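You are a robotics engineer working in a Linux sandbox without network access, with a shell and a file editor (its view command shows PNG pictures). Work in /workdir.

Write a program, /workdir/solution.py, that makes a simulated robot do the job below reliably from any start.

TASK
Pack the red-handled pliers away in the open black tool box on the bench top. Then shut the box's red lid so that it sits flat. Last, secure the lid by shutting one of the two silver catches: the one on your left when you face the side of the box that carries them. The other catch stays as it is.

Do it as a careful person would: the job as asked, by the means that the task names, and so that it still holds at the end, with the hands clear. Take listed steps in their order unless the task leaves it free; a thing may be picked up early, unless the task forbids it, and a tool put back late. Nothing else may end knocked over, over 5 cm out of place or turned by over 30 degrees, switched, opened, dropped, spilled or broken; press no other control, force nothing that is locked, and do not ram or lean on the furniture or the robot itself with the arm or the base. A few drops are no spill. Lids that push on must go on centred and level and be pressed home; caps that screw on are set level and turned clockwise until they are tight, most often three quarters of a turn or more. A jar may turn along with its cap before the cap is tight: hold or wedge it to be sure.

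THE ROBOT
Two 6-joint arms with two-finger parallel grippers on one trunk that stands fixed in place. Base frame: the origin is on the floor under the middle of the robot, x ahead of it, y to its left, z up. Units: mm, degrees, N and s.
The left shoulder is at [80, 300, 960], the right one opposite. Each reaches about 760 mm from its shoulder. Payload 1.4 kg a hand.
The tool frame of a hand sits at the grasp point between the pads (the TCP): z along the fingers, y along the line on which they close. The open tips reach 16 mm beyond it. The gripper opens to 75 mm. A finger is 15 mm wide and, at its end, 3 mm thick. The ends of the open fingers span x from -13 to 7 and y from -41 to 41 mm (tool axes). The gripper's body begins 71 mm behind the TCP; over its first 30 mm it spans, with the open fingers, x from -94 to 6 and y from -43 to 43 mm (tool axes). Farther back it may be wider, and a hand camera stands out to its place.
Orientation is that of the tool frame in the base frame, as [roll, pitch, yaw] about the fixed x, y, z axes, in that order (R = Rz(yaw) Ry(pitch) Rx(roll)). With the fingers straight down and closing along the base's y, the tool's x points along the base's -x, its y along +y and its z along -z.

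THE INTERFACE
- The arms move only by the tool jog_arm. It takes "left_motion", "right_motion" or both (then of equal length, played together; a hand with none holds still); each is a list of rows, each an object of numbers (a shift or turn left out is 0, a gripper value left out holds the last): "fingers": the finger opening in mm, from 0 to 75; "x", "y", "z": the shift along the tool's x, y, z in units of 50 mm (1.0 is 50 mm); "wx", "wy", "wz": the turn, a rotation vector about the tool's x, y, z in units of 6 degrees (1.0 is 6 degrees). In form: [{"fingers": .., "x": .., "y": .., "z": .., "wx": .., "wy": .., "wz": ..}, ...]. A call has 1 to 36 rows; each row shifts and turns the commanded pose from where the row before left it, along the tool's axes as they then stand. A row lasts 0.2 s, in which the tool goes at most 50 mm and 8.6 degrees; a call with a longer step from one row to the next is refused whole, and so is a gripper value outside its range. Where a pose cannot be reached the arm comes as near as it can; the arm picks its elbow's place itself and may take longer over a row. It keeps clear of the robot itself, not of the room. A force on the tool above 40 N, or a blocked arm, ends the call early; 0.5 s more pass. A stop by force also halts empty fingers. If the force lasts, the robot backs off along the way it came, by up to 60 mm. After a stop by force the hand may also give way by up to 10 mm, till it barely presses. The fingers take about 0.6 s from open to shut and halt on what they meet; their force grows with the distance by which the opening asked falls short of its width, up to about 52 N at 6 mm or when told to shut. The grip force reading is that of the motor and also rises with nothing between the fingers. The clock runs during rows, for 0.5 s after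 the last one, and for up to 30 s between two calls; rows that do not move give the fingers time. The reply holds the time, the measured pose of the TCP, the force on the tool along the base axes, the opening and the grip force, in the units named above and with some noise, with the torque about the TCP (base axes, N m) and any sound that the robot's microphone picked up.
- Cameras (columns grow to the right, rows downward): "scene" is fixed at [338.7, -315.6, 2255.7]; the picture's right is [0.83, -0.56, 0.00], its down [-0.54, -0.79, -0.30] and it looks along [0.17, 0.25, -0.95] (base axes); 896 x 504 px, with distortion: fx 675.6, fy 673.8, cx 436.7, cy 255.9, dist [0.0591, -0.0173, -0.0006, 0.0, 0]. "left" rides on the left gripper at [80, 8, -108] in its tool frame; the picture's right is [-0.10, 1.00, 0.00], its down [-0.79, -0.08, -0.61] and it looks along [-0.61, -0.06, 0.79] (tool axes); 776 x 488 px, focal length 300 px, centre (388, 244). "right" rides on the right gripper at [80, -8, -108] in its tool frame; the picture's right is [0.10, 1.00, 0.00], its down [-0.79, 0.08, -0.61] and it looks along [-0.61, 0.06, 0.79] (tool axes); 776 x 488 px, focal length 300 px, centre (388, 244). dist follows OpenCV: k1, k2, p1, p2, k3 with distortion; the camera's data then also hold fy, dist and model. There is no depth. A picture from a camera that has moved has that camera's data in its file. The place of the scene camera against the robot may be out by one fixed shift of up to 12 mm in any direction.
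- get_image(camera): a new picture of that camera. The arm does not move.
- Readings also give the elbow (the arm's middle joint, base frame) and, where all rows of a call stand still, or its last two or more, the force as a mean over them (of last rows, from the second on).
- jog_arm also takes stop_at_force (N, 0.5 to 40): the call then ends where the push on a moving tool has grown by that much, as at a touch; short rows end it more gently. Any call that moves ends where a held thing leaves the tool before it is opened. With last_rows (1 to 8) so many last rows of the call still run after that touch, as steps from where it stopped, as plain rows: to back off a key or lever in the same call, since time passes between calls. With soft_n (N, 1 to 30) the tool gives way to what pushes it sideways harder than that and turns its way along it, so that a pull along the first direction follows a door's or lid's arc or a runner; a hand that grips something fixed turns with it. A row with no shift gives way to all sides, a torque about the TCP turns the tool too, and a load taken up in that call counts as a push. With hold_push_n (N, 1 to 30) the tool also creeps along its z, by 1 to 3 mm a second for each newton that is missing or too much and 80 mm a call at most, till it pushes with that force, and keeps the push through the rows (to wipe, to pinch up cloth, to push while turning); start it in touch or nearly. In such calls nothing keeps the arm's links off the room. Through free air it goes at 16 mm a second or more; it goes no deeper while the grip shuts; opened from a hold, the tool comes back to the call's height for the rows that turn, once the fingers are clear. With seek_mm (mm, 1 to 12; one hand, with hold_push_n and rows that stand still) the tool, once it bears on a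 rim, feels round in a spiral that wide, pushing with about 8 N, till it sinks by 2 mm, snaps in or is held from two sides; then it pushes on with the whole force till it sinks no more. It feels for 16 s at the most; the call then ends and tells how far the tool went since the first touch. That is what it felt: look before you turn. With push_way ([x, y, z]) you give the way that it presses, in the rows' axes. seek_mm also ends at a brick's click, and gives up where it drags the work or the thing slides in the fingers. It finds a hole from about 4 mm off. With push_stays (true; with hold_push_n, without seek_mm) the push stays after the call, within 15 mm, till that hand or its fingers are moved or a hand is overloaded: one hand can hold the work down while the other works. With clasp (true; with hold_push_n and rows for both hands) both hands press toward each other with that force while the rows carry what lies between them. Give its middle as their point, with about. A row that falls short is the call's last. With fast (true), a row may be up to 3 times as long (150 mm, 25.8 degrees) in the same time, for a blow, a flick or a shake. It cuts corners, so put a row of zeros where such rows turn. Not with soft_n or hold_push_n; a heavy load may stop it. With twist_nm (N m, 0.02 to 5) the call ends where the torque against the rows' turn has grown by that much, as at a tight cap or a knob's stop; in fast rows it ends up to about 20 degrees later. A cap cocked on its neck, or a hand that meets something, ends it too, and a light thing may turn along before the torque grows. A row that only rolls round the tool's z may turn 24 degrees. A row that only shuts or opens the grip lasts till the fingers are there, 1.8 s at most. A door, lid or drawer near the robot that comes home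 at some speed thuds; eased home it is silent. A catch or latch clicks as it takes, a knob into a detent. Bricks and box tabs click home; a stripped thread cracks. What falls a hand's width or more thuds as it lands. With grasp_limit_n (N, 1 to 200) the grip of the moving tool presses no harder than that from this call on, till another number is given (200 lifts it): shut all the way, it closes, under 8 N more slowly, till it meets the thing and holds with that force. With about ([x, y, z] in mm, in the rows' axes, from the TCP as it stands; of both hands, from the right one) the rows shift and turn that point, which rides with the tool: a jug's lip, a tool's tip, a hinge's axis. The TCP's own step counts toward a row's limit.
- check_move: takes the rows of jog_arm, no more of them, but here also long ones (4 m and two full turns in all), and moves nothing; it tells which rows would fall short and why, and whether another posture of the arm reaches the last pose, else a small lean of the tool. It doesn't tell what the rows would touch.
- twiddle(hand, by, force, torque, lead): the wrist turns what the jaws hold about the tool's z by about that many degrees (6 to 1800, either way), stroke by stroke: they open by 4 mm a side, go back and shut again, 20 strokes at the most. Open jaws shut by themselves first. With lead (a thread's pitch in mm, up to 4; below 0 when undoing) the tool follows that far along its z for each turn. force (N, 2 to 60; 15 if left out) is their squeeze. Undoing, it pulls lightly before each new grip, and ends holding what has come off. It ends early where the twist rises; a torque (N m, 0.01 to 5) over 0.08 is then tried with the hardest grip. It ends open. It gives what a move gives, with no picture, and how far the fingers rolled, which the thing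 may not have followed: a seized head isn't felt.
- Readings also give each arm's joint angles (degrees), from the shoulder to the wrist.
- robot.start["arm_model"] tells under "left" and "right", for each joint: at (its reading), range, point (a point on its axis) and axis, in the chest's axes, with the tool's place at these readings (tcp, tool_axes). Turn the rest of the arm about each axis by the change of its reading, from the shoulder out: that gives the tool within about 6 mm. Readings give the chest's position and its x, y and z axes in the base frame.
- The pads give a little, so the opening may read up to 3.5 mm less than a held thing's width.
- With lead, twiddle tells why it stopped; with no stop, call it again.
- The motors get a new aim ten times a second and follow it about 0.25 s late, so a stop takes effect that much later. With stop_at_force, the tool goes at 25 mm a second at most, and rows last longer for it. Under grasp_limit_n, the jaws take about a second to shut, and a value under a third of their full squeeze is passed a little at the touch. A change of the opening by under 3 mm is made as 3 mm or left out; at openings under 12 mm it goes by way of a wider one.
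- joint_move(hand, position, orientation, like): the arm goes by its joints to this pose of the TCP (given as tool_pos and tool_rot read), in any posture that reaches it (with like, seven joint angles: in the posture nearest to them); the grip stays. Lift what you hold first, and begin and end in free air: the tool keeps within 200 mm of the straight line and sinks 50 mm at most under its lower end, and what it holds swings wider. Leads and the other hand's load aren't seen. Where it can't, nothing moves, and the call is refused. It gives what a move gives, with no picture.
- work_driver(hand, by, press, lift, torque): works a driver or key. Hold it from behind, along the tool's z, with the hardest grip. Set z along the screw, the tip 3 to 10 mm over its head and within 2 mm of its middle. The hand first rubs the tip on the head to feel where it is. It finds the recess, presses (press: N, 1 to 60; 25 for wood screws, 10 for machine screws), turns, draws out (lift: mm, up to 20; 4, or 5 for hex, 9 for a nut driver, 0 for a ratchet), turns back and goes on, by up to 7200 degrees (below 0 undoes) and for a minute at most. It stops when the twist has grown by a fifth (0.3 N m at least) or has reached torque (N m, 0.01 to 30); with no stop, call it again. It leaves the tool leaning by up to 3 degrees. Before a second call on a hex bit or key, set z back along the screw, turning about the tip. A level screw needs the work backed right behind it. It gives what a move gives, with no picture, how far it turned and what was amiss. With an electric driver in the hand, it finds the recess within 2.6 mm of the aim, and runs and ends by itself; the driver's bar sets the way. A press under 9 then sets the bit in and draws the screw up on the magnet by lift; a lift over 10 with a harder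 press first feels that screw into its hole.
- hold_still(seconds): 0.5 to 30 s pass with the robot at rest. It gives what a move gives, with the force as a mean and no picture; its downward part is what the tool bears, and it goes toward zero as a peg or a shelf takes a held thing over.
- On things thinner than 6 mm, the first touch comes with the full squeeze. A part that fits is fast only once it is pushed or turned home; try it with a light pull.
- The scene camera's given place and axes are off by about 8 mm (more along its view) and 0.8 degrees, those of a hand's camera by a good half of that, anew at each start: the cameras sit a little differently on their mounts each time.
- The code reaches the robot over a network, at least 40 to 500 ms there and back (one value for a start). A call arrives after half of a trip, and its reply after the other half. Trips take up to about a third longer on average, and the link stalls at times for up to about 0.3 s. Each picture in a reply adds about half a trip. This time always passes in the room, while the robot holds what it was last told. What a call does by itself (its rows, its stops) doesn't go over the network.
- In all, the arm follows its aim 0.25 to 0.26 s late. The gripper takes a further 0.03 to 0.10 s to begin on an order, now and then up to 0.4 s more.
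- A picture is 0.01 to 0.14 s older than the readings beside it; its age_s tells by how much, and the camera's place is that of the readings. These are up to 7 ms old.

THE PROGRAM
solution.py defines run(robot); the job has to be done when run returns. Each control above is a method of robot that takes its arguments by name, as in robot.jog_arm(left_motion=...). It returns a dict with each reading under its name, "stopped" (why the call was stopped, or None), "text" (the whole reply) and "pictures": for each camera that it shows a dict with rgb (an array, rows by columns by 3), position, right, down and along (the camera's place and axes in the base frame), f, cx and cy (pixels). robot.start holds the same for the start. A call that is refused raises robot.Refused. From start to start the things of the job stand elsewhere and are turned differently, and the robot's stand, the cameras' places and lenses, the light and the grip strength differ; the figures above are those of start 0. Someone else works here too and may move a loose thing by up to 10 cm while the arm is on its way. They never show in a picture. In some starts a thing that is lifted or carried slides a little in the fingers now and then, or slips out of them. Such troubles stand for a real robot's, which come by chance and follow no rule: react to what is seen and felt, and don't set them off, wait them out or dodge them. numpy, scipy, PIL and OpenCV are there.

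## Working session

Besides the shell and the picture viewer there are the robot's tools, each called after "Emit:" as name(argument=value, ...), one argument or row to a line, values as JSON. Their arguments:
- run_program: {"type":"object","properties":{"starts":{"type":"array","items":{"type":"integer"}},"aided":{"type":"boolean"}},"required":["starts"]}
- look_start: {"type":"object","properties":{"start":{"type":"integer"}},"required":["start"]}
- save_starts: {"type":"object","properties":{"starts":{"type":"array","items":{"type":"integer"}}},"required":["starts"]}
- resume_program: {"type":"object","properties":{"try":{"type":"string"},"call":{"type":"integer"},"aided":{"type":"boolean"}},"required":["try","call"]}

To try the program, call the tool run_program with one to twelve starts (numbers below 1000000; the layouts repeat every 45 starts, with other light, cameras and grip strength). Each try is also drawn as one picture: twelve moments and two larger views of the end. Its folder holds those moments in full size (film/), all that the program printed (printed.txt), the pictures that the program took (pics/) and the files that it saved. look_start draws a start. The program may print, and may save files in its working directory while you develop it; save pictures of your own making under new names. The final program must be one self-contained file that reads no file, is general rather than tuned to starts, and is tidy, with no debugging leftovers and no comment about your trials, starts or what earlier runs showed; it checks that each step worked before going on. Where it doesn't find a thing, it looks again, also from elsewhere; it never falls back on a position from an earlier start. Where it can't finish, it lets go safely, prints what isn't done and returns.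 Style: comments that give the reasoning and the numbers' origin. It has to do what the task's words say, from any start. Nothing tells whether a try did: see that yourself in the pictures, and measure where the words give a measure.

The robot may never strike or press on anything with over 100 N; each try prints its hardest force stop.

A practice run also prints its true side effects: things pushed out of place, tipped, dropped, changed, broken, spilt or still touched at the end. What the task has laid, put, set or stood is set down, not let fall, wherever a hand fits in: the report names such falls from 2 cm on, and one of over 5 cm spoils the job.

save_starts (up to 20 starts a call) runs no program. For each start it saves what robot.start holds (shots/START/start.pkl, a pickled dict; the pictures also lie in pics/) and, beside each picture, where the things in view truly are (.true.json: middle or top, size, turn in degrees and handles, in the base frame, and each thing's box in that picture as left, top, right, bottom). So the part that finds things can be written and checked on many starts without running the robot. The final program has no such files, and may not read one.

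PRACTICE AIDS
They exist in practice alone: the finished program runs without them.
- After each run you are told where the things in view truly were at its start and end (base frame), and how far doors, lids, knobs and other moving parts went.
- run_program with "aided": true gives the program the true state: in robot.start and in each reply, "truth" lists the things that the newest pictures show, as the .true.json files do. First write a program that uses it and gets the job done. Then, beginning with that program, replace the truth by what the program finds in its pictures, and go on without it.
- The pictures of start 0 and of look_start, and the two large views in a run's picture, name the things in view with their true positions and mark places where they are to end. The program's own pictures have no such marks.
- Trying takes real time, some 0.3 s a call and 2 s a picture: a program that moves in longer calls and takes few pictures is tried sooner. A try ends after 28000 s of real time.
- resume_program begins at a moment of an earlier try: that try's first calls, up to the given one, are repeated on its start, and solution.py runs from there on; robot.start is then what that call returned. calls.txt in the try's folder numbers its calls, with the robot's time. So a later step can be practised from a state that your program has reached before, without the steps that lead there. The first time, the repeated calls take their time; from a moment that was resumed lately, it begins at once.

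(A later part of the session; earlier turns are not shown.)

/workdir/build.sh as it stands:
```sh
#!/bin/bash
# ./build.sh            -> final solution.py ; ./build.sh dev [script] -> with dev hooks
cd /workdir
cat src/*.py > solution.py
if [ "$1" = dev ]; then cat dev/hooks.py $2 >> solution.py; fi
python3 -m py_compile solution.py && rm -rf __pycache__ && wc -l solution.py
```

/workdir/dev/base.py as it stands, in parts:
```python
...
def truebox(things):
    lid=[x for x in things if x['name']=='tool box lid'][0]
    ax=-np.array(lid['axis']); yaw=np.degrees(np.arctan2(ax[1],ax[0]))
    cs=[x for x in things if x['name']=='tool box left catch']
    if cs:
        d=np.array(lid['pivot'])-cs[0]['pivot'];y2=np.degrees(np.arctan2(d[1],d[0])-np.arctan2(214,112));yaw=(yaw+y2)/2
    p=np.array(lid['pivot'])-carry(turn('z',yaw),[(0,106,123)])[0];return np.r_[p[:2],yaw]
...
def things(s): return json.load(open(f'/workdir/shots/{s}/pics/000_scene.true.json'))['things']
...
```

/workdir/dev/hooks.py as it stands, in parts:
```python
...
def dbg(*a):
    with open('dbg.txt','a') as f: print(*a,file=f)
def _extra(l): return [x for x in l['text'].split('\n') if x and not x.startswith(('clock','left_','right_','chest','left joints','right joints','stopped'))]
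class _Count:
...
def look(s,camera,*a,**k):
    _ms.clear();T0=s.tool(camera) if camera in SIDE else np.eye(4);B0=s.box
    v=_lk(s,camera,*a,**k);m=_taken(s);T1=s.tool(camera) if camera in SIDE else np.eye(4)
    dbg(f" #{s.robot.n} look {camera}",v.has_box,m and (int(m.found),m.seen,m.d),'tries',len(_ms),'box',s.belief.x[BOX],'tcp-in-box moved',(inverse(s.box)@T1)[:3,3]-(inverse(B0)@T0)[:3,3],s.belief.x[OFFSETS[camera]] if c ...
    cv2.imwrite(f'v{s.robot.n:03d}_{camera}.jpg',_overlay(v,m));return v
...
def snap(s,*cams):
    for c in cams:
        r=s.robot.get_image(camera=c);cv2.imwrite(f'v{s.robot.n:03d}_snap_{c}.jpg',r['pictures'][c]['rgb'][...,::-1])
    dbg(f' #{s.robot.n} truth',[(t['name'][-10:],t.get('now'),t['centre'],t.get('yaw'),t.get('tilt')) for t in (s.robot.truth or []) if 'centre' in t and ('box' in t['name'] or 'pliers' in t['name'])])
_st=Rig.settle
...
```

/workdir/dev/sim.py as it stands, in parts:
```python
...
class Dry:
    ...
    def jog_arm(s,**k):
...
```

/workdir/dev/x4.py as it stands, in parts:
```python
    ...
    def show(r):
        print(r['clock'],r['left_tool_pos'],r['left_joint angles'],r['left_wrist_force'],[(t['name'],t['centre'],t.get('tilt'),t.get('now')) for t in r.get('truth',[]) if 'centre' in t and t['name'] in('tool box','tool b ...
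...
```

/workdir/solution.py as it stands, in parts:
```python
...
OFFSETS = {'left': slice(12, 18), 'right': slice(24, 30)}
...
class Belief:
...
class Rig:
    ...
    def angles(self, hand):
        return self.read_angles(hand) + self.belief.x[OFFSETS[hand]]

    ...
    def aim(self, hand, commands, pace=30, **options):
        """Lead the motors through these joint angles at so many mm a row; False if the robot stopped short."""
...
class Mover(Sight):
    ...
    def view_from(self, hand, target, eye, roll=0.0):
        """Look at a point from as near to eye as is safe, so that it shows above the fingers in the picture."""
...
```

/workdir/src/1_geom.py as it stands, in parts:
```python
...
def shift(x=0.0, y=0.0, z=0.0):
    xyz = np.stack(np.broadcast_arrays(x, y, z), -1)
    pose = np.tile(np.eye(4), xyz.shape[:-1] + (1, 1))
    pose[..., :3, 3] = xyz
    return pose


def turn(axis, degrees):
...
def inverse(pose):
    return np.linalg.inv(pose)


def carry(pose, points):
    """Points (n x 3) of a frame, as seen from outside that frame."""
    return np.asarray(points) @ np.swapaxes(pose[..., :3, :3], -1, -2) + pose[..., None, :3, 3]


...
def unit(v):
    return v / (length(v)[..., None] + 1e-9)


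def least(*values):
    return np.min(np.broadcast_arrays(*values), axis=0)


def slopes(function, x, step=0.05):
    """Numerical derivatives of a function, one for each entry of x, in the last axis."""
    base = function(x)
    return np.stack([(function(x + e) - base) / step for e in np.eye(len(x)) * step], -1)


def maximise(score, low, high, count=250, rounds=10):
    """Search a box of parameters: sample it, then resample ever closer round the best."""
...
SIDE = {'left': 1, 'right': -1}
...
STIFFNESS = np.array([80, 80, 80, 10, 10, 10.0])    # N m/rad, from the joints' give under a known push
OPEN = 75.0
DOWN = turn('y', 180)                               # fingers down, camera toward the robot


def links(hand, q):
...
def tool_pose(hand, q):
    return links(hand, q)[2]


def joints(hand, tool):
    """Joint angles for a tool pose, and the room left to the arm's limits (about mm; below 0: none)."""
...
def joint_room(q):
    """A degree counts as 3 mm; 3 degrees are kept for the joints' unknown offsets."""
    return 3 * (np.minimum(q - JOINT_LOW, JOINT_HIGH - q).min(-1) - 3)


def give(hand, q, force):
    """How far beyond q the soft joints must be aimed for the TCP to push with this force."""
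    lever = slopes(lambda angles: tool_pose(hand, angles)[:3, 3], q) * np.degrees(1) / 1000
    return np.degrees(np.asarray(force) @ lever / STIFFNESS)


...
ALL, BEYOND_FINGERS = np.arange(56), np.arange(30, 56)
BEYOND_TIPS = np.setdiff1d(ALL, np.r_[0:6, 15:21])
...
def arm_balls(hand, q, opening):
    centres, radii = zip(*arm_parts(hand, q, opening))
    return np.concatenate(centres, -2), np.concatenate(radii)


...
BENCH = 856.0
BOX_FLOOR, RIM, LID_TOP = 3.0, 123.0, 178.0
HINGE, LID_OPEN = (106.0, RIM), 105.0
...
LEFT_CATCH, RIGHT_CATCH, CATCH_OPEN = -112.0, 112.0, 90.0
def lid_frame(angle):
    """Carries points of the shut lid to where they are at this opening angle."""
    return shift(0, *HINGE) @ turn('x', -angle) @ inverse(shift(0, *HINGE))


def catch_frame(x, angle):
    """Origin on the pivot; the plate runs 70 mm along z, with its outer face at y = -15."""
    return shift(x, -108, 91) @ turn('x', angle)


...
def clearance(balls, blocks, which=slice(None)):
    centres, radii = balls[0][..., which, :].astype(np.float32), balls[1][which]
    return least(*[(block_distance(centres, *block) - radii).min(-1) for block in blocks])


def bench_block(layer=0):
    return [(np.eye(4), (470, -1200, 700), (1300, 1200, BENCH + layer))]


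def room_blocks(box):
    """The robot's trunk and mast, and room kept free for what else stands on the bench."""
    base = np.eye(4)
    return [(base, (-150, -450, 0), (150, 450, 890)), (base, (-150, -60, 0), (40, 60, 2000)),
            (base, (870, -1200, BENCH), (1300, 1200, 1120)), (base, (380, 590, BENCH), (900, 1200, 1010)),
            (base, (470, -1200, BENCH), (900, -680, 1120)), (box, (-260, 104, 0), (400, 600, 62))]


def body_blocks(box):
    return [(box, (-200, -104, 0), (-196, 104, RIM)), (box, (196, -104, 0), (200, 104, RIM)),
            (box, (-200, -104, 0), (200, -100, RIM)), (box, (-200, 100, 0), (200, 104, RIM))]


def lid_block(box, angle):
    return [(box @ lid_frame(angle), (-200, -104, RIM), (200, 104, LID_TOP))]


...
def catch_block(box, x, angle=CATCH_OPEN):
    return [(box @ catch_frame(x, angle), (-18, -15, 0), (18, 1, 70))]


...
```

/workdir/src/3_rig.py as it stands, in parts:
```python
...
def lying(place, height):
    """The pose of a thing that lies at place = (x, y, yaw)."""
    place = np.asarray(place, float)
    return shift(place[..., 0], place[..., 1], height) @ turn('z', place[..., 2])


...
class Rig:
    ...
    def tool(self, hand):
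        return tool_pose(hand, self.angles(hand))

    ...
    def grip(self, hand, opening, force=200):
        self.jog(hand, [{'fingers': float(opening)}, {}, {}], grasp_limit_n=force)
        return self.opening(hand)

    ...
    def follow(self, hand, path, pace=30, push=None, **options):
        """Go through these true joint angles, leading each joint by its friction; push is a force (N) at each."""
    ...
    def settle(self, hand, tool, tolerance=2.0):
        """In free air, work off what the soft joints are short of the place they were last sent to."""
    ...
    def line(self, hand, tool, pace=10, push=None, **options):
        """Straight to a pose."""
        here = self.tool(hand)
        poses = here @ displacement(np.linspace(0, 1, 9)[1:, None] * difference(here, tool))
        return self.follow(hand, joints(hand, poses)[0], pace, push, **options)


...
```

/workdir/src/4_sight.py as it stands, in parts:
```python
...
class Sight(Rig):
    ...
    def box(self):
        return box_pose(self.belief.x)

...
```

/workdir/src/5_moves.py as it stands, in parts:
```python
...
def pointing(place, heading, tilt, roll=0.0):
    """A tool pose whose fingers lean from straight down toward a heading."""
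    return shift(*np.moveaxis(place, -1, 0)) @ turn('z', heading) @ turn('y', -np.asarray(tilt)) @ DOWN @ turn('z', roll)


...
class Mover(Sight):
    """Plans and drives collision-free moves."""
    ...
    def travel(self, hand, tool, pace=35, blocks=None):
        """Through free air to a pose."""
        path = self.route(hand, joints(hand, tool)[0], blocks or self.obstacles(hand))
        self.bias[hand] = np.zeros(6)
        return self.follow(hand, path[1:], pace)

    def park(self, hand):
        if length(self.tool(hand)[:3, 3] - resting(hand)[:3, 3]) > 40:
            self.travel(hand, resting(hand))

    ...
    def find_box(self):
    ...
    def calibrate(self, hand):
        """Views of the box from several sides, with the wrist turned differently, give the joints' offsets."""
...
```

View /tmp/m.png

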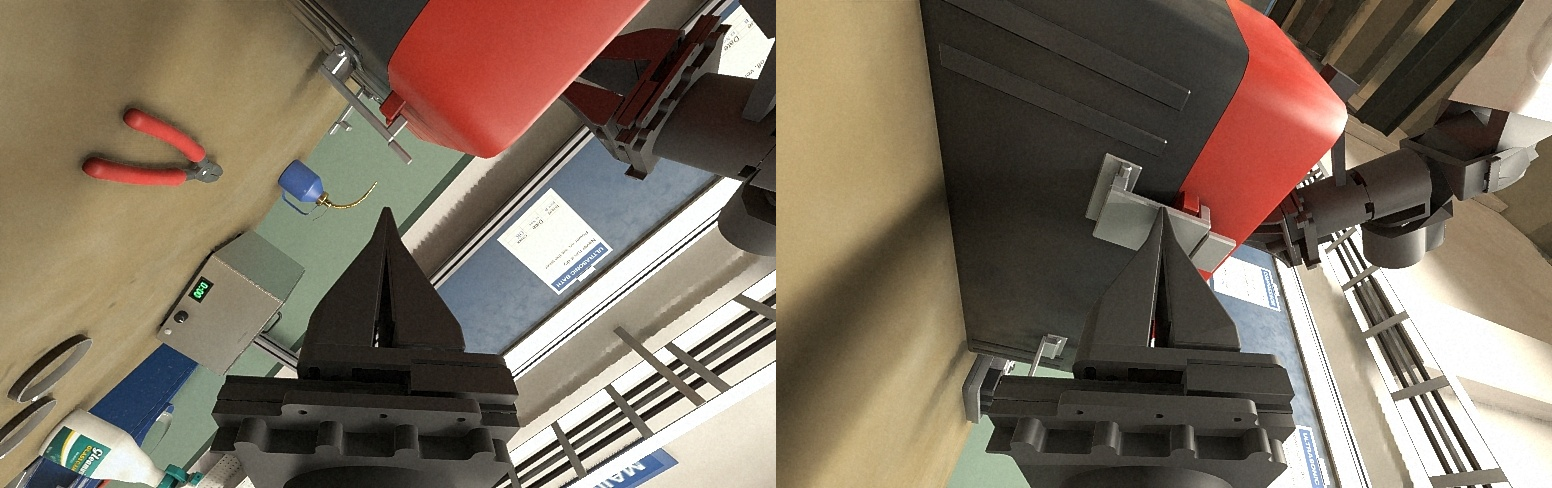

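```bash
cd /workdir && cat > src/7_lid.py <<'E'


# ---------------------------------------------------------------- the lid and the catch

def lid_grip(box, plan, angle):
    """The tool astride the lid's near end: one pad on its top, one under its rim, the tips 20 mm in.

    The carry bar would be out of reach when the box is turned to the right."""
    y, first, last = np.moveaxis(plan, -1, 0)
    swing = last + (first - last) * angle / LID_OPEN
    return (box @ lid_frame(angle) @ shift(-196, y, (RIM + LID_TOP) / 2)
            @ turn('z', swing) @ turn('y', 90) @ turn('z', 90))


def plan_lid(box, start, others):
    def score(plan):
        rooms = []
        for angle, back in [(start, 55), (0, 55)] + [(angle, 0) for angle in np.linspace(start, 0, 6)]:
            q, room = joints('left', lid_grip(box, plan, angle) @ shift(z=-back))
            balls = arm_balls('left', q, OPEN)
            rooms += [room, clearance(balls, others), clearance(balls, lid_block(box, angle) + body_blocks(box), BEYOND_FINGERS)]
        return np.minimum(least(*rooms), 35) - 0.1 * np.abs(plan[:, 1:]).sum(1) - 0.05 * np.abs(plan[:, 0] + 60)

    return maximise(score, (-65, -40, -40), (-10, 40, 40), 150)


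def catch_touch(box, plan, angle, depth=0.0, radius=46.0):
    """The tool with its shut fingertips on the catch's outer face, while that stands at this angle."""
    heading, tilt, roll, last_heading, last_tilt = np.moveaxis(plan, -1, 0)
    share = np.clip(angle / CATCH_OPEN, 0, 1)
    place = carry(catch_frame(LEFT_CATCH, angle), [(0, depth - 15 - TIP_RADIUS, radius)])[0]
    return box @ pointing(place, last_heading + share * (heading - last_heading), last_tilt + share * (tilt - last_tilt), roll) @ inverse(TIP)


def plan_catch(box, others):
    def score(plan):
        rooms = []
        for angle, depth, back in [(90, -20, 60), (90, -20, 0), (60, 0, 0), (30, 0, 0), (0, 0, 0), (0, 0, 50)]:
            q, room = joints('right', catch_touch(box, plan, angle, depth) @ shift(z=-back))
            balls = arm_balls('right', q, 0)
            rooms += [room, 10 + clearance(balls, others), 10 + 2 * clearance(balls, catch_block(box, LEFT_CATCH, angle), BEYOND_TIPS)]
        straight = catch_touch(box, plan, 0)[:, :3, 2] @ box[:3, 1]
        return np.minimum(least(*rooms), 30) + 60 * straight

    return maximise(score, (50, 50, -180, 30, 50), (100, 95, 180, 100, 95), 150)


def brace_touch(box, plan):
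    """The tool with its shut fingertips on the back of the shut lid."""
    x, heading, tilt, roll = np.moveaxis(plan, -1, 0)
    return box @ shift(x, HINGE[0] + TIP_RADIUS, 148) @ pointing(np.zeros(3), heading, tilt, roll) @ inverse(TIP)


def plan_brace(box, others):
    def score(plan):
        rooms = []
        for back in (0, 40):
            q, room = joints('left', brace_touch(box, plan) @ shift(z=-back))
            balls = arm_balls('left', q, 0)
            rooms += [room - 10, clearance(balls, others), clearance(balls, lid_block(box, 0) + body_blocks(box), BEYOND_FINGERS)]
        straight = brace_touch(box, plan)[:, :3, 2] @ -box[:3, 1]
        return np.minimum(least(*rooms), 25) + 60 * straight - 0.2 * np.abs(plan[:, 0] - LEFT_CATCH)

    return maximise(score, (-165, -100, 50, -180), (-90, -20, 100, 180), 150)
E
python3 - <<'E'
p='/workdir/src/1_geom.py';s=open(p).read()
s=s.replace("""DOWN = turn('y', 180)                               # fingers down, camera toward the robot
""","""DOWN = turn('y', 180)                               # fingers down, camera toward the robot
TIP, TIP_RADIUS = shift(z=11), 5.0                  # the shut fingers' end, taken as a ball
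""")
open(p,'w').write(s)
E
cat > dev/t25.py <<'E'
exec(open('/workdir/dev/base.py').read())
for s in range(30):
    b=truebox(things(s));box=lying(b,BENCH);o=bench_block(20)+room_blocks(box)
    p,v=plan_lid(box,105,o+catch_block(box,LEFT_CATCH))
    c,w=plan_catch(box,o+body_blocks(box)+lid_block(box,0)+catch_block(box,RIGHT_CATCH))
    r,u=plan_brace(box,o)
    qb,rb=joints('left',brace_touch(box,r));qc,rc=joints('right',catch_touch(box,c,0))
    print(s,b,'lid',p,round(v),'| catch',c[3:],round(rc),'| brace',r,round(rb),round(u))
E
python3 dev/t25.py
```

```text
0 [677.4 -30.7   4. ] lid [-60.  -0.   0.] 35 | catch [73.4 77.2] 30 | brace [-112.1  -81.1   88.8   85.7] 51 84
1 [708.4 163.1   2.4] lid [-60.    0.    0.1] 35 | catch [85.6 87.1] 44 | brace [-111.7  -71.2   73.5   23.5] 39 79
2 [691.9 -43.5   9.7] lid [-60.   -0.   -1.7] 35 | catch [63.6 78.8] 29 | brace [-112.   -89.3   89.2   67.6] 50 85
3 [668.5 122.2 -11.7] lid [-60.    0.    0.1] 35 | catch [92.9 85.7] 74 | brace [-111.6  -58.8   73.5   20.3] 39 74
4 [660. -19.   0.] lid [-60.  -0.   0.] 35 | catch [80.7 76.8] 30 | brace [-112.   -75.7   84.1   46.2] 50 83
5 [676.   58.3 -18.1] lid [-60.    0.    0.1] 35 | catch [89.1 87.8] 88 | brace [-111.6  -57.7   73.8   23.2] 40 74
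6 [720.1  81.6  -5.9] lid [-60.    0.    0.1] 35 | catch [87.  85.3] 40 | brace [-111.8  -68.8   73.9   23.8] 40 79
7 [716.9  65.4  -9.3] lid [-60.    0.    0.1] 35 | catch [87.5 91.4] 45 | brace [-111.8  -66.3   74.    29. ] 41 78
8 [696.5 152.    1.4] lid [-60.    0.    0.1] 35 | catch [85.1 87.3] 39 | brace [-111.9  -70.9   73.5   16.7] 39 79
9 [667.6  70.9   7.4] lid [-60.  -0.   0.] 35 | catch [73.5 80.4] 38 | brace [-112.   -86.3   73.6  -33.6] 39 82
10 [710. 127.   0.] lid [-60.    0.    0.1] 35 | catch [83.4 85.1] 43 | brace [-112.2  -71.9   73.7   23.4] 39 80
11 [685.  46.   0.] lid [-60.    0.    0.1] 35 | catch [75.5 94.9] 42 | brace [-112.   -80.7   73.5   19.3] 40 82
12 [684.  144.    0.6] lid [-60.    0.    0.1] 35 | catch [87.  79.2] 45 | brace [-112.3  -71.    73.4   14.1] 39 79
13 [651.9 187.   -1.7] lid [-60.   0.   0.] 35 | catch [88.3 91.4] 55 | brace [-110.5  -62.9   73.2   13.3] 39 76
14 [723.2  64.    1.7] lid [-60.    0.    0.1] 35 | catch [79.1 83.6] 40 | brace [-111.9  -79.9   73.9   23.9] 40 82
15 [710.  -2.   0.] lid [-60.    0.    0.1] 35 | catch [77.1 76.9] 39 | brace [-111.9  -79.1   76.9   29.4] 44 82
16 [675.2 -14.1 -26.2] lid [-60.    0.    0.1] 35 | catch [90. 90.] 48 | brace [-111.8  -54.5   74.4   33. ] 41 72
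17 [694.2 159.9 -17.4] lid [-60.1   0.    0.7] 35 | catch [92.3 87.2] 98 | brace [-110.7  -46.6   69.4 -172. ] 39 66
18 [680.7  65.9 -30.8] lid [-60.1  -0.   -0. ] 35 | catch [90. 90.] 69 | brace [-112.   -35.7   77.2  -42.2] 44 59
19 [682.2 130.5  21.7] lid [-59.9  -0.1  -5.3] 34 | catch [64.4 81.4] 37 | brace [-112.   -84.1   90.2   84.8] 54 85
20 [690.9 -35.8  18.1] lid [-60.3   5.4 -14.2] 33 | catch [50.1 82.1] 35 | brace [-112.   -90.    89.8   59.7] 85 85
21 [680.1  99.1  21.1] lid [-60.   -0.   -6.8] 34 | catch [58.8 90.4] 40 | brace [-111.9  -87.1   90.    68. ] 53 85
22 [707.  193.9  17.6] lid [-60.  -0.   0.] 35 | catch [72.7 84.1] 38 | brace [-112.   -84.7   73.4 -123.1] 38 82
23 [678.8 -34.8  -3.9] lid [-60.    0.    0.1] 35 | catch [78.8 77.7] 36 | brace [-111.9  -79.8   75.6   43. ] 43 82
24 [684.4 -37.7   4.6] lid [-60.  -0.   0.] 35 | catch [71.5 77.1] 32 | brace [-112.   -82.5   87.3   61.1] 50 84
25 [701.1  95.7  20.5] lid [-59.9  -0.   -4.4] 35 | catch [59.6 86. ] 39 | brace [-112.   -87.1   89.3   67.8] 52 85
26 [682.3   4.5 -16.8] lid [-60.    0.    0.1] 35 | catch [82.8 84.5] 91 | brace [-112.   -63.7   72.9   22.6] 44 76
27 [685.1 169.1  -8.1] lid [-60.    0.    0.1] 35 | catch [91.8 93.3] 61 | brace [-111.6  -58.    73.3   22.5] 40 74
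28 [713.5  10.1  13.9] lid [-60.    0.1  -1.5] 35 | catch [56.8 93.6] 37 | brace [-112.   -88.7   90.5   88.6] 51 85
29 [705.9  46.9 -30.7] lid [-60.    0.    0.1] 35 | catch [90.  90.1] 71 | brace [-112.   -35.1   79.  -108.5] 37 59
```

```bash
cd /workdir && cat > dev/x6.py <<'E'
def run(robot):
    m=Mover(robot);m.find_box()
    for h in ('right','left'):
        m.calibrate(h)
        if h=='right': m.park(h)
    h='left';o=bench_block(20)+room_blocks(m.box)
    p,v=plan_lid(m.box,105,o+catch_block(m.box,LEFT_CATCH));dbg('lid plan',p,v)
    m.travel(h,lid_grip(m.box,p,105)@shift(z=-55));m.look(h)
    T=lid_grip(m.box,p,105)@shift(z=-35);m.line(h,T);m.settle(h,T)
    T=lid_grip(m.box,p,105);m.line(h,T);snap(m,h)
    m.grip(h,0,10)
    m.follow(h,joints(h,lid_grip(m.box,p,np.linspace(105,12,19)))[0],12);snap(m,h)
    m.follow(h,joints(h,lid_grip(m.box,p,np.linspace(12,1,5)))[0],3);snap(m,h)
    m.grip(h,64);snap(m,h)
    m.line(h,lid_grip(m.box,p,1)@shift(z=-25),3);m.line(h,lid_grip(m.box,p,1)@shift(z=-55))
    m.lid=0;m.look(h);snap(m)
    g='right';m.grip(h,0);m.grip(g,0)
    r,u=plan_brace(m.box,o);dbg('brace plan',r,u)
    m.travel(h,brace_touch(m.box,r)@shift(z=-40));m.look(h)
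    c,w=plan_catch(m.box,o+body_blocks(m.box)+lid_block(m.box,0)+catch_block(m.box,RIGHT_CATCH));dbg('catch plan',c,w)
    m.travel(g,catch_touch(m.box,c,90,-20)@shift(z=-60));m.look(g)
    T=catch_touch(m.box,c,90,-20);m.line(g,T)
    m.follow(g,[joints(g,catch_touch(m.box,c,b))[0] for b in np.linspace(90,4,13)],8);m.catch=0
    T=catch_touch(m.box,c,4,-14,60);m.line(g,catch_touch(m.box,c,4,-14));m.line(g,T);m.settle(g,T,1.5)
    T=shift(*(10*m.box[:3,1]))@brace_touch(m.box,r);m.line(h,T);m.settle(h,T)
    m.line(h,brace_touch(m.box,r),5);m.line(g,catch_touch(m.box,c,4,-2,60),5);snap(m,g,h)
    def rep(f):
        l=m.reading;dbg(f'  clasp {f} t={l["clock"]}',*[(carry(inverse(m.box)@m.tool(a),[(0,0,16)])[0],np.array(l[a+'_wrist_force'])@m.box[:3,:3]) for a in (g,h)],l['stopped'],_extra(l))
    rep(0)
    for f in (6,9,12,15,18,22,26,30):
        m.reading=m.robot.jog_arm(left_motion=[{}]*12,right_motion=[{}]*12,hold_push_n=f,clasp=True);rep(f);snap(m,g)
        if 'click' in m.reading['text']: break
    snap(m,h)
    for f in (1,1):
        m.reading=m.robot.jog_arm(left_motion=[{}]*15,right_motion=[{}]*15,hold_push_n=f,clasp=True);rep(f)
    m.reading=m.robot.jog_arm(left_motion=[{'z':-.2}]*5,right_motion=[{'z':-.2}]*5);rep(-1);snap(m,g,'scene')
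E
./build.sh dev dev/x6.py && timeout 300 python3 dev/sim.py 12 18 20
```

```text
1061 solution.py
12 dry ok 5.4
18 dry ok 6.0
20 dry ok 6.2
```

Emit:
run_program(
  starts=[12,18,20],
  aided=true,
)

```text
start 12: the program ran to its end; ended at 212 s after 83 calls; force stops 0; side effects: tool box was pushed out of place; tool box lid is still touched; picture: runs/014_start12/film.png
truly, at the start (base frame, mm): pliers middle [640.0, -130.0, 868.0], turned -17.0 degrees; tool box top [684.0, 144.0, 863.0], turned 0.0 degrees; tool box lid middle [683.0, 319.0, 1078.0], turned to 105.0 degrees (shut 0.0, open 105.0); tool box left catch middle [573.0, 0.0, 939.0], turned to 90.0 degrees (shut 0.0, open 90.0); oily hose clamp middle [630.0, -426.0, 866.0], turned 0.0 degrees; rubber mallet middle [600.0, 500.0, 889.0], turned -80.0 degrees; oily hose clamp middle [630.0, -556.0, 866.0], turned 0.0 degrees; tool box middle [684.0, 144.0, 921.0], turned 0.0 degrees; greasy bearing middle [550.0, -700.0, 866.0], turned 0.0 degrees
truly, at the end (base frame, mm): pliers middle [645.0, -135.0, 868.0], turned 1.0 degrees; tool box top [670.0, 151.0, 863.0], turned -77.0 degrees; tool box lid middle [700.0, 158.0, 1073.0], turned to 28.7 degrees (shut 0.0, open 105.0); tool box left catch middle [506.0, 228.0, 939.0], turned to 90.0 degrees (shut 0.0, open 90.0); tool box right catch middle [556.0, 10.0, 939.0], turned to 90.0 degrees (shut 0.0, open 90.0); tool box middle [670.0, 151.0, 921.0], turned -77.0 degrees; rubber mallet middle [611.0, 510.0, 889.0], turned -87.0 degrees; steel angle bracket middle [810.0, 507.0, 885.0], turned -70.0 degrees; solenoid valve middle [981.0, 122.0, 891.0], turned -90.0 degrees; oily hose clamp middle [630.0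, -426.0, 866.0], turned 0.0 degrees; solenoid valve middle [983.0, 248.0, 891.0], turned -88.0 degrees; solenoid valve middle [1033.0, 122.0, 891.0], turned -90.0 degrees; small ball bearing middle [970.0, 488.0, 870.0], turned -91.0 degrees
truly, parts that move: tool box lid turns from 0 (shut) to 105 (open) degrees: 105 at the start, 2.1 to 105 on the way, 28.7 at the end; tool box left catch turns from 0 (shut) to 90 (open) degrees: 90 at the start, 90 to 90 on the way, 90 at the end; tool box right catch turns from 0 (shut) to 90 (open) degrees: 90 at the start, 90 to 90 on the way, 90 at the end

start 18: the program ran to its end; ended at 211 s after 76 calls; force stops 0; side effects: tool box was pushed out of place; tool box lid is still touched; picture: runs/014_start18/film.png
truly, at the start (base frame, mm): pliers middle [685.0, -256.0, 868.0], turned -80.0 degrees; tool box top [681.0, 66.0, 863.0], turned -31.0 degrees; tool box lid middle [771.0, 217.0, 1078.0], turned to 105.0 degrees (shut 0.0, open 105.0); tool box left catch middle [512.0, 1.0, 939.0], turned to 90.0 degrees (shut 0.0, open 90.0); rubber mallet middle [650.0, 500.0, 889.0], turned -80.0 degrees; oily hose clamp middle [680.0, -426.0, 866.0], turned 0.0 degrees; tool box right catch middle [704.0, -114.0, 939.0], turned to 90.0 degrees (shut 0.0, open 90.0); tool box middle [681.0, 66.0, 921.0], turned -31.0 degrees; oily hose clamp middle [680.0, -556.0, 866.0], turned 0.0 degrees; greasy bearing middle [600.0, -700.0, 866.0], turned 0.0 degrees
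truly, at the end (base frame, mm): pliers middle [702.0, -323.0, 868.0], turned -66.0 degrees; tool box top [634.0, 32.0, 863.0], turned -74.0 degrees; tool box lid middle [714.0, 55.0, 1098.0], turned to 57.4 degrees (shut 0.0, open 105.0); tool box left catch middle [466.0, 102.0, 939.0], turned to 90.0 degrees (shut 0.0, open 90.0); tool box middle [634.0, 32.0, 921.0], turned -74.0 degrees; rubber mallet middle [650.0, 500.0, 889.0], turned -80.0 degrees; tool box right catch middle [527.0, -114.0, 939.0], turned to 90.0 degrees (shut 0.0, open 90.0); steel angle bracket middle [860.0, 475.0, 885.0], turned -70.0 degrees
truly, parts that move: tool box lid turns from 0 (shut) to 105 (open) degrees: 105 at the start, 2 to 105 on the way, 57.4 at the end; tool box left catch turns from 0 (shut) to 90 (open) degrees: 90 at the start, 90 to 90 on the way, 90 at the end; tool box right catch turns from 0 (shut) to 90 (open) degrees: 90 at the start, 90 to 90 on the way, 90 at the end

start 20: the program ran to its end; ended at 163 s after 80 calls; force stops 0; side effects: tool box was pushed out of place; tool box lid is still touched; picture: runs/014_start20/film.png
truly, at the start (base frame, mm): pliers middle [660.0, -310.0, 868.0], turned 19.0 degrees; tool box top [691.0, -36.0, 863.0], turned 18.0 degrees; tool box lid middle [637.0, 131.0, 1078.0], turned to 105.0 degrees (shut 0.0, open 105.0); tool box left catch middle [628.0, -206.0, 939.0], turned to 90.0 degrees (shut 0.0, open 90.0); rubber mallet middle [650.0, 350.0, 889.0], turned -80.0 degrees; tool box middle [691.0, -36.0, 921.0], turned 18.0 degrees; oily hose clamp middle [680.0, -576.0, 866.0], turned 0.0 degrees; vice screw bar middle [465.0, 700.0, 906.0], turned to -0.0 degrees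 (shut 0.0, open 200.0); vice jaw middle [540.0, 700.0, 930.0], slid to -0.0 (shut 0.0, open 80.0)
truly, at the end (base frame, mm): pliers middle [660.0, -310.0, 868.0], turned 19.0 degrees; tool box lid middle [738.0, -17.0, 1038.0], turned to 6.6 degrees (shut 0.0, open 105.0); tool box left catch middle [558.0, -54.0, 939.0], turned to 90.0 degrees (shut 0.0, open 90.0); tool box middle [736.0, -19.0, 921.0], turned -41.0 degrees; tool box right catch middle [729.0, -200.0, 939.0], turned to 90.0 degrees (shut 0.0, open 90.0); rubber mallet middle [666.0, 376.0, 889.0], turned -84.0 degrees; steel angle bracket middle [860.0, 291.0, 885.0], turned -70.0 degrees
truly, parts that move: tool box lid turns from 0 (shut) to 105 (open) degrees: 105 at the start, 2.2 to 105 on the way, 6.6 at the end; tool box left catch turns from 0 (shut) to 90 (open) degrees: 90 at the start, 90 to 90 on the way, 90 at the end; vice screw bar turns from 0 (shut) to 200 (open) degrees: -0 at the start, -0 to -0 on the way, -0 at the end; vice jaw slides from 0 (shut) to 80 (open) mm: -0 at the start, -0 to -0 on the way, -0 at the end; tool box right catch turns from 0 (shut) to 90 (open) degrees: 90 at the start, 90 to 90 on the way, 90 at the end
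```

```bash
cd /workdir && cat > show.sh <<'E'
#!/bin/bash
# show.sh run from-pattern [width]
f=/workdir/runs/$1/dbg.txt; n=$(grep -n -m1 "$2" $f | cut -d: -f1)
tail -n +${n:-1} $f | sed -e 's/, None, None//g' -e "s/('ight catch[^)]*),*//" -e 's/dq \[[^]]*\]//' -e 's/array//g' -e 's/  */ /g' -e 's/\.0\([],)]\)/\1/g' -e 's/tcp-in-box //' | cut -c1-${3:-150}
E
python3 - <<'E'
p='/workdir/dev/hooks.py';s=open(p).read()
s=s.replace("""    dbg(f' #{s.robot.n} truth',[(t['name'][-10:],t.get('now'),t['centre'],t.get('yaw'),t.get('tilt')) for t in (s.robot.truth or []) if 'centre' in t and ('box' in t['name'] or 'pliers' in t['name'])])""",
"""    dbg(f' #{s.robot.n} truth',*[f"{t['name'][-5:]}={t['now']}" if 'now' in t else f"{t['name'][-6:]}@{[round(v) for v in t['centre']]}/{t.get('yaw')}/{t.get('tilt')}" for t in (s.robot.truth or []) if 'centre' in t and 'right' not in t['name'] and ('box' in t['name'] or 'pliers' in t['name'])])""")
open(p,'w').write(s)
E
./show.sh 014_start12 "lid plan" 200 | sed "s/('pliers[^)]*),//"
```

```text
lid plan [-60. 0. 0.1] 34.98634358514017
 #26 t=75 l to [ 430.8 325.6 1132.3] err [ 0.9 -0.2 0.5] F [1.8, 0.9, 1.9] w 75.0 
 #27 look left True (27, 30, ([-0.3, -0.3, 0. , 0.6, -0.2, 0.5])) tries 1 box [685.8 155.6 1.4] moved [0.4 0.7 0.3] [-0.9 0.7 0. 1. 0.5 0.2]
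 #28 t=77 l to [ 450.7 325.6 1132.3] err [ 0.2 1.1 -2.1] F [-2.1, 1, -1.7] w 75.0 
 #29 settle 1x err [ 0.3 -1.6 -0.5]
 #30 t=81 l to [ 485.7 326.4 1132.3] err [ 0.1 -1.5 -1.7] F [-3.1, 1, -2] w 75.0 
 #31 truth [ ('ol box lid', 105, [683, 319, 1078]), ('left catch', 90, [573, 0, 939]), ('tool box', None, [684, 144, 921], 0, 0)]
 #32 grip left (0, 10) {} -> 54.9 10.0
 #33 t=91 l to [ 491. 100.3 1040.4] err [-1.2 -1. -4.3] F [-2.7, 1.9, 1.7] w 54.9 
 #34 truth [ ('ol box lid', 9.5, [684, 149, 1043]), ('left catch', 90, [573, 0, 939]), ('tool box', None, [684, 144, 921], 0, 0), ]
 #35 t=96 l to [ 491.2 91.4 1009.4] err [-2.3 1.5 6. ] F [-1.1, 1.6, 4.1] w 54.6 
 #36 truth [ ('ol box lid', 2.3, [684, 142, 1030]), ('left catch', 90, [573, 0, 939]), ('tool box', None, [684, 144, 921], 0, 0), ]
 #37 grip left (64,) {} -> 63.5 0.1
 #38 truth [ ('ol box lid', 2.3, [684, 142, 1030]), ('left catch', 90, [573, 0, 939]), ('tool box', None, [684, 144, 921], 0, 0), ]
 #39 t=104 l to [ 466.2 90.8 1009.4] err [ 6.1 3.4 10.7] F [6.7, -1.8, -0.1] w 63.5 
 #40 t=106 l to [ 436.2 90. 1009.4] err [ 5.7 4.8 10.7] F [7.4, -2.4, -0.8] w 63.5 
 #41 look left False (0, 47, ([0., 0., 0., 0., 0., 0.])) tries 1 box [685.8 155.6 1.4] moved [0. 0. 0.] [-0.9 0.7 0. 1. 0.5 0.2]
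 #41 truth [ ('ol box lid', 2.3, [643, 137, 1030]), ('left catch', 90, [526, 0, 939]), ('tool box', None, [643, 139, 921], -2, 0), ]
 #42 grip left (0,) {} -> 54.9 52.4
 #43 grip right (0,) {} -> 0.0 40.7
brace plan [-111.8 -70.7 73.5 17.1] 79.2290630696715
 #44 left STOP/TEXT stopped in row 34 (left hand): the arm was blocked; the commanded pose is now the measured one ['stops so far: 1']
 #44 t=119 l to [ 554.1 309.6 1018.5] err [ 73.4 44.1 106.4] F [-3.7, -3.2, -2.6] w 53.6 
 #45 look left False (13, 163, ([ 0.4, 0.1, 0. , -0. , 0. , 0.1])) tries 8 box [685.8 155.6 1.4] moved [0. 0. 0.] [-0.9 0.7 0. 1. 0.5 0.2]
catch plan [74.4 72.9 69.7 85.9 94. ] 83.64250338277196
 #46 right STOP/TEXT None ['stops so far: 1']
 #46 t=126 r to [560.7 -66.8 927.9] err [-0.3 -0.6 2.9] F [-5.6, -0.2, 1] w 0.0 
 #47 look right False (7, 81, ([-0.1, -0. , -0.2, 0. , -0. , 0. ])) tries 1 box [685.8 155.6 1.4] moved [0. 0. 0.] [ 1.3 0.2 -0.1 -1.4 1.8 1.3]
 #48 right STOP/TEXT None ['stops so far: 1']
 #48 t=129 r to [574.9 -11.2 910.2] err [-0.8 -1.7 2.5] F [-5.6, -0.9, 0.7] w 0.0 
 #49 right STOP/TEXT None ['stops so far: 1']
 #49 t=133 r to [576.3 10.8 990.9] err [ 0. -18.3 -13.3] F [-8.9, -7.1, -0.2] w 0.0 
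 #50 right STOP/TEXT None ['stops so far: 1']
 #50 t=136 r to [576.6 -3.1 989.9] err [ 0.1 -5.4 -8.5] F [1.3, -3.3, -2] w 0.0 
 #51 right STOP/TEXT None ['stops so far: 1']
 #51 t=138 r to [ 576.6 -4.1 1003.9] err [ 0.9 -0.7 -6.4] F [0.1, -0.3, -1.6] w 0.0 
 #52 right STOP/TEXT None ['stops so far: 1']
 #52 settle 1x err [0.1 0.1 0.8]
 #53 left STOP/TEXT stopped in row 20 (left hand): the arm was blocked; the commanded pose is now the measured one ['stops so far: 2']
 #53 t=145 l to [ 567.4 283.8 1007.1] err [ 62.5 41.8 117.3] F [-4.2, 0.6, -2.2] w 53.6 
 #54 left STOP/TEXT None ['stops so far: 2']
 #55 left STOP/TEXT stopped in row 12 (left hand): the arm was blocked; the commanded pose is now the measured one ['stops so far: 3']
 #56 left STOP/TEXT None ['stops so far: 3']
 #57 left STOP/TEXT stopped in row 11 (left hand): the arm was blocked; the commanded pose is now the measured one ['stops so far: 4']
 #57 settle 4x err [15.3 24.1 66.3]
 #58 left STOP/TEXT stopped in row 34 (left hand): the arm was blocked; the commanded pose is now the measured one ['stops so far: 5']
 #58 t=168 l to [ 567.7 273.8 1007.1] err [35.8 29.7 98.7] F [0.2, 1.5, 1.1] w 53.3 
 #59 right STOP/TEXT None ['stops so far: 5']
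 #59 t=171 r to [ 576.4 7.9 1004.7] err [ 5.2 -20.8 2.3] F [-6.6, -7.6, 0.8] w 0.0 
 #61 truth [ ('ol box lid', 40.1, [693, 131, 1086]), ('left catch', 90, [482, 202, 939]), ('tool box', None, [644, 121, 921], -78, 0)]
 clasp 0 t=171.0 (([-106.9, -150.1, 151.8]), ([-6.8, -7.4, 0.8])) (([-70.5, 140.1, 247.3]), ([-1. , 1.2, 0.1])) None ['stops so far: 5']
 clasp 6 t=175.2 (([-104.8, -146.8, 151.9]), ([-9.1, -8.7, 1.5])) (([-68.6, 141.6, 246.4]), ([3.4, 5.8, 2.1])) None ['stops so far: 5']
 #63 truth [ ('ol box lid', 39.4, [694, 133, 1086]), ('left catch', 90, [484, 205, 939]), ('tool box', None, [646, 123, 921], -79, 0)]
 clasp 9 t=179.0 (([-100.4, -142.5, 152.8]), ([-1.3, -8.9, -0.2])) (([-65.9, 143.3, 244. ]), ([0.7, 6.6, 0.2])) None ['stops so far: 5']
 #65 truth [ ('ol box lid', 38.3, [695, 135, 1084]), ('left catch', 90, [488, 209, 939]), ('tool box', None, [650, 127, 921], -79, 0)]
 clasp 12 t=182.8 (([ -94.6, -138.5, 152.9]), ([-10.2, -12.6, -0.5])) (([-63.8, 144.1, 241.2]), ([ 1.5, 11.7, 1.9])) None ['stops so far: 5']
 #67 truth [ ('ol box lid', 37, [696, 137, 1083]), ('left catch', 90, [492, 212, 939]), ('tool box', None, [653, 129, 921], -79, 0)]
 clasp 15 t=186.6 (([ -86.2, -136. , 153.3]), ([ -7.7, -15. , 0.2])) (([-60.6, 144.4, 238.2]), ([-0. , 14.9, 2.9])) None ['stops so far: 5']
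 #69 truth [ ('ol box lid', 35.5, [700, 139, 1081]), ('left catch', 90, [497, 214, 939]), ('tool box', None, [659, 131, 921], -79, 0)]
 clasp 18 t=190.3 (([ -75.6, -132.7, 153.7]), ([ -2. , -16.6, -1.6])) (([-55.6, 144.8, 235.2]), ([ 1.3, 17.6, 2.5])) None ['stops so far: 5']
 #71 truth [ ('ol box lid', 34.1, [705, 141, 1080]), ('left catch', 90, [504, 215, 939]), ('tool box', None, [667, 133, 921], -79, 0)]
 clasp 22 t=194.1 (([ -61.3, -129.7, 154.2]), ([-10.4, -22.3, -4.4])) (([-50.3, 145.1, 231.9]), ([-0.1, 21.4, 1.8])) None ['stops so far: 5']
 #73 truth [ ('ol box lid', 32.5, [711, 144, 1078]), ('left catch', 90, [512, 216, 939]), ('tool box', None, [675, 136, 921], -78, 0)]
 clasp 26 t=197.9 (([ -40.9, -126.3, 155.5]), ([ 0.9, -23.2, -3.5])) (([-44.1, 145.3, 228.2]), ([-0.8, 25.9, 2.5])) None ['stops so far: 5']
 #75 truth [ ('ol box lid', 30.6, [720, 147, 1076]), ('left catch', 90, [522, 216, 941]), ('tool box', None, [686, 139, 922], -77, 0)]
 clasp 30 t=200.0 (([ -31.9, -133.4, 142.4]), ([ 3.8, 0. , -1.9])) (([-40.7, 154.8, 227.6]), ([-1.6, 3.4, 0.7])) stopped in row 3 (right hand): the arm was blocked; the commanded pose is now the measu
 #77 truth [ ('ol box lid', 30.3, [723, 148, 1075]), ('left catch', 90, [526, 215, 939]), ('tool box', None, [691, 140, 921], -76, 0)]
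 #78 truth [ ('ol box lid', 30.3, [723, 148, 1075]), ('left catch', 90, [526, 215, 939]), ('tool box', None, [691, 140, 921], -76, 0)]
 clasp 1 t=204.9 (([ -34.3, -128.7, 167.4]), ([-4.4, -2.1, 0.2])) (([-40.8, 155.1, 227.5]), ([-0.1, 3.4, 0.9])) None ['stops so far: 6']
 clasp 1 t=208.7 (([ -34.8, -128.9, 167.4]), ([-0.2, -0.6, -0.1])) (([-40.7, 154.9, 227.5]), ([0.1, 4.5, 1.6])) None ['stops so far: 6']
 clasp -1 t=210.6 (([ -49. , -172.3, 143.9]), ([ 6.9, 1.5, -1.5])) (([-62.9, 170.6, 225. ]), ([11. , -2.9, -1.4])) None ['stops so far: 6']
 #83 truth [ ('ol box lid', 28.7, [700, 158, 1073]), ('left catch', 90, [506, 228, 939]), ('tool box', None, [670, 151, 921], -77, 0)]
```

```bash
cd /workdir
cat >> dev/hooks.py <<'E'
def keep(s,**extra):
    d={k:v for k,v in s.__dict__.items() if k not in('robot','belief')};d['reading']={k:v for k,v in s.reading.items() if k!='pictures'}
    _pk.dump((d,s.belief.x,s.belief.covariance,extra),open(f'state_{s.robot.n}.pkl','wb'));dbg('  KEPT',s.robot.n)
def resume(cls,robot):
    import base64
    d,x,c,extra=_pk.loads(base64.b64decode(_STATE));s=cls.__new__(cls);s.__dict__.update(d);s.belief=Belief(x,c);s.robot=_Count(robot);return s,extra
E
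cat > build.sh <<'E'
#!/bin/bash
# ./build.sh -> final solution.py ; ./build.sh dev [script] [state.pkl] -> with dev hooks
cd /workdir
cat src/*.py > solution.py
if [ "$1" = dev ]; then cat dev/hooks.py $2 >> solution.py; fi
if [ -n "$3" ]; then echo "_STATE='$(base64 -w0 $3)'" >> solution.py; fi
python3 -m py_compile solution.py && rm -rf __pycache__ && wc -l solution.py
E
python3 - <<'E'
p='/workdir/src/7_lid.py';s=open(p).read()
s=s.replace("""            rooms += [room - 10, clearance""","""            rooms += [room - 10, joint_room(q + give('left', q, -25 * box[:3, 1])) + 25, clearance""")
open(p,'w').write(s)
p='/workdir/src/1_geom.py';s=open(p).read()
s=s.replace("""    lever = slopes(lambda angles: tool_pose(hand, angles)[:3, 3], q) * np.degrees(1) / 1000
    return np.degrees(np.asarray(force) @ lever / STIFFNESS)""","""    here, there = tool_pose(hand, q)[..., None, :3, 3], tool_pose(hand, np.asarray(q)[..., None, :] + 0.05 * np.eye(6))[..., :3, 3]
    return np.degrees((there - here) @ force / (1000 * np.radians(0.05)) / STIFFNESS)""")
open(p,'w').write(s)
E
cat > dev/x6.py <<'E'
def run(robot):
    m=Mover(robot);m.find_box()
    for h in ('right','left'):
        m.calibrate(h)
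        if h=='right': m.park(h)
    h='left';o=bench_block(20)+room_blocks(m.box)
    p,v=plan_lid(m.box,105,o+catch_block(m.box,LEFT_CATCH));dbg('lid plan',p,v)
    m.travel(h,lid_grip(m.box,p,105)@shift(z=-55));m.look(h)
    T=lid_grip(m.box,p,105)@shift(z=-35);m.line(h,T);m.settle(h,T)
    T=lid_grip(m.box,p,105);m.line(h,T)
    m.grip(h,0,10)
    m.follow(h,joints(h,lid_grip(m.box,p,np.linspace(105,12,19)))[0],12);keep(m,p=p)
    m.follow(h,joints(h,lid_grip(m.box,p,np.linspace(12,5.5,5)))[0],4);snap(m,h)
    m.grip(h,60);snap(m,h)
    m.line(h,lid_grip(m.box,p,5.5)@shift(z=-55),10)
    if m.grip(h,0)>5: dbg('DRAGGED');snap(m,h);return
    m.lid=0;m.view_from(h,carry(m.box,[(-120,0,120)])[0],carry(m.box,[(-400,250,300)])[0]);snap(m)
    g='right';m.grip(g,0)
    r,u=plan_brace(m.box,o);dbg('brace plan',r,u)
    m.travel(h,brace_touch(m.box,r)@shift(z=-40));m.look(h)
    c,w=plan_catch(m.box,o+body_blocks(m.box)+lid_block(m.box,0)+catch_block(m.box,RIGHT_CATCH));dbg('catch plan',c,w)
    m.travel(g,catch_touch(m.box,c,90,-20)@shift(z=-60));m.look(g)
    T=catch_touch(m.box,c,90,-20);m.line(g,T)
    m.follow(g,[joints(g,catch_touch(m.box,c,b))[0] for b in np.linspace(90,4,13)],8);m.catch=0
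    T=catch_touch(m.box,c,4,-14,60);m.line(g,catch_touch(m.box,c,4,-14));m.line(g,T);m.settle(g,T,1.5)
    T=shift(*(10*m.box[:3,1]))@brace_touch(m.box,r);m.line(h,T);m.settle(h,T)
    m.line(h,brace_touch(m.box,r),5);m.line(g,catch_touch(m.box,c,4,-2,60),5);snap(m,g,h);keep(m)
    press(m)
def press(m):
    g,h='right','left';q={a:m.angles(a) for a in SIDE};y=m.box[:3,1]
    def rep(a,f):
        l=m.reading;dbg(f'  PUSH {a} {f} t={l["clock"]}',*[(carry(inverse(m.box)@m.tool(a),[(0,0,16)])[0],np.array(l[a+'_wrist_force'])@m.box[:3,:3]) for a in (g,h)])
    def lean(a,f):
        F=-SIDE[a]*f*y;base=q[a]-m.belief.x[OFFSETS[a]]+m.bias[a]
        A,B=(tool_pose(a,base+give(a,q[a],F*k)) for k in (1,1.1));way=unit(B[:3,3]-A[:3,3])
        ok=m.aim(a,[base+give(a,q[a],F)],10,hold_push_n=float(np.clip(F@way,1,30)),push_way=(way@tool_pose(a,m.command[a])[:3,:3]).tolist());rep(a,f);return ok
    steps=[];rep(g,0)
    for f in range(4,36,4):
        steps.append(f)
        if not(lean(h,f) and lean(g,f)): break
        click='click' in m.reading['text'];snap(m,g)
        if click: break
    snap(m,h)
    for f in steps[-2::-1]+[1]:
        if not(lean(g,f) and lean(h,f)): break
    m.reading=m.robot.jog_arm(left_motion=[{'z':-.2}]*5,right_motion=[{'z':-.2}]*5);rep(g,-1);snap(m,g,'scene')
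E
./build.sh dev dev/x6.py && timeout 300 python3 dev/sim.py 18; grep -E "plan" /tmp/dry/dbg.txt
```

```text
1077 solution.py
18 dry ok 6.5
lid plan [-60.   -0.1   8.1] 34.17758292448022
brace plan [-112.2  -34.4   75.9 -114.7] 57.82110382086671
catch plan [ 53.6  83.7 -67.1  90.   90. ] 89.99904824399798
```

Emit:
run_program(
  starts=[12,18],
  aided=true,
)

```text
start 12: the program ran to its end; ended at 97 s after 40 calls; force stops 0; side effects: tool box lid is still touched; picture: runs/015_start12/film.png
truly, at the start (base frame, mm): pliers middle [640.0, -130.0, 868.0], turned -17.0 degrees; tool box top [684.0, 144.0, 863.0], turned 0.0 degrees; tool box lid middle [683.0, 319.0, 1078.0], turned to 105.0 degrees (shut 0.0, open 105.0); tool box left catch middle [573.0, 0.0, 939.0], turned to 90.0 degrees (shut 0.0, open 90.0); oily hose clamp middle [630.0, -426.0, 866.0], turned 0.0 degrees; rubber mallet middle [600.0, 500.0, 889.0], turned -80.0 degrees; oily hose clamp middle [630.0, -556.0, 866.0], turned 0.0 degrees; tool box middle [684.0, 144.0, 921.0], turned 0.0 degrees; greasy bearing middle [550.0, -700.0, 866.0], turned 0.0 degrees
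truly, at the end (base frame, mm): pliers middle [640.0, -130.0, 868.0], turned -17.0 degrees; tool box lid middle [641.0, 137.0, 1031.0], turned to 2.9 degrees (shut 0.0, open 105.0); tool box left catch middle [525.0, -1.0, 939.0], turned to 90.0 degrees (shut 0.0, open 90.0); tool box middle [641.0, 138.0, 921.0], turned -2.0 degrees; tool box right catch middle [749.0, -8.0, 939.0], turned to 90.0 degrees (shut 0.0, open 90.0); rubber mallet middle [600.0, 500.0, 889.0], turned -80.0 degrees; oily hose clamp middle [630.0, -426.0, 866.0], turned 0.0 degrees
truly, parts that move: tool box lid turns from 0 (shut) to 105 (open) degrees: 105 at the start, 2.4 to 105 on the way, 2.9 at the end; tool box left catch turns from 0 (shut) to 90 (open) degrees: 90 at the start, 90 to 90 on the way, 90 at the end; tool box right catch turns from 0 (shut) to 90 (open) degrees: 90 at the start, 90 to 90 on the way, 90 at the end

start 18: the program ran to its end; ended at 186 s after 76 calls; force stops 0; side effects: tool box lid is still touched; picture: runs/015_start18/film.png
truly, at the start (base frame, mm): pliers middle [685.0, -256.0, 868.0], turned -80.0 degrees; tool box top [681.0, 66.0, 863.0], turned -31.0 degrees; tool box lid middle [771.0, 217.0, 1078.0], turned to 105.0 degrees (shut 0.0, open 105.0); tool box left catch middle [512.0, 1.0, 939.0], turned to 90.0 degrees (shut 0.0, open 90.0); rubber mallet middle [650.0, 500.0, 889.0], turned -80.0 degrees; oily hose clamp middle [680.0, -426.0, 866.0], turned 0.0 degrees; tool box right catch middle [704.0, -114.0, 939.0], turned to 90.0 degrees (shut 0.0, open 90.0); tool box middle [681.0, 66.0, 921.0], turned -31.0 degrees; oily hose clamp middle [680.0, -556.0, 866.0], turned 0.0 degrees; greasy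 bearing middle [600.0, -700.0, 866.0], turned 0.0 degrees
truly, at the end (base frame, mm): pliers middle [685.0, -256.0, 868.0], turned -80.0 degrees; tool box lid middle [639.0, 70.0, 1026.0], turned to -0.0 degrees (shut 0.0, open 105.0); tool box left catch middle [482.0, 30.0, 986.0], turned to 0.0 degrees (shut 0.0, open 90.0); tool box middle [641.0, 74.0, 921.0], turned -32.0 degrees; rubber mallet middle [650.0, 500.0, 889.0], turned -80.0 degrees; tool box right catch middle [661.0, -107.0, 939.0], turned to 90.0 degrees (shut 0.0, open 90.0); steel angle bracket middle [860.0, 475.0, 885.0], turned -70.0 degrees
truly, parts that move: tool box lid turns from 0 (shut) to 105 (open) degrees: 105 at the start, -0 to 105 on the way, -0 at the end; tool box left catch turns from 0 (shut) to 90 (open) degrees: 90 at the start, -0 to 90 on the way, 0 at the end; tool box right catch turns from 0 (shut) to 90 (open) degrees: 90 at the start, 90 to 90 on the way, 90 at the end
```

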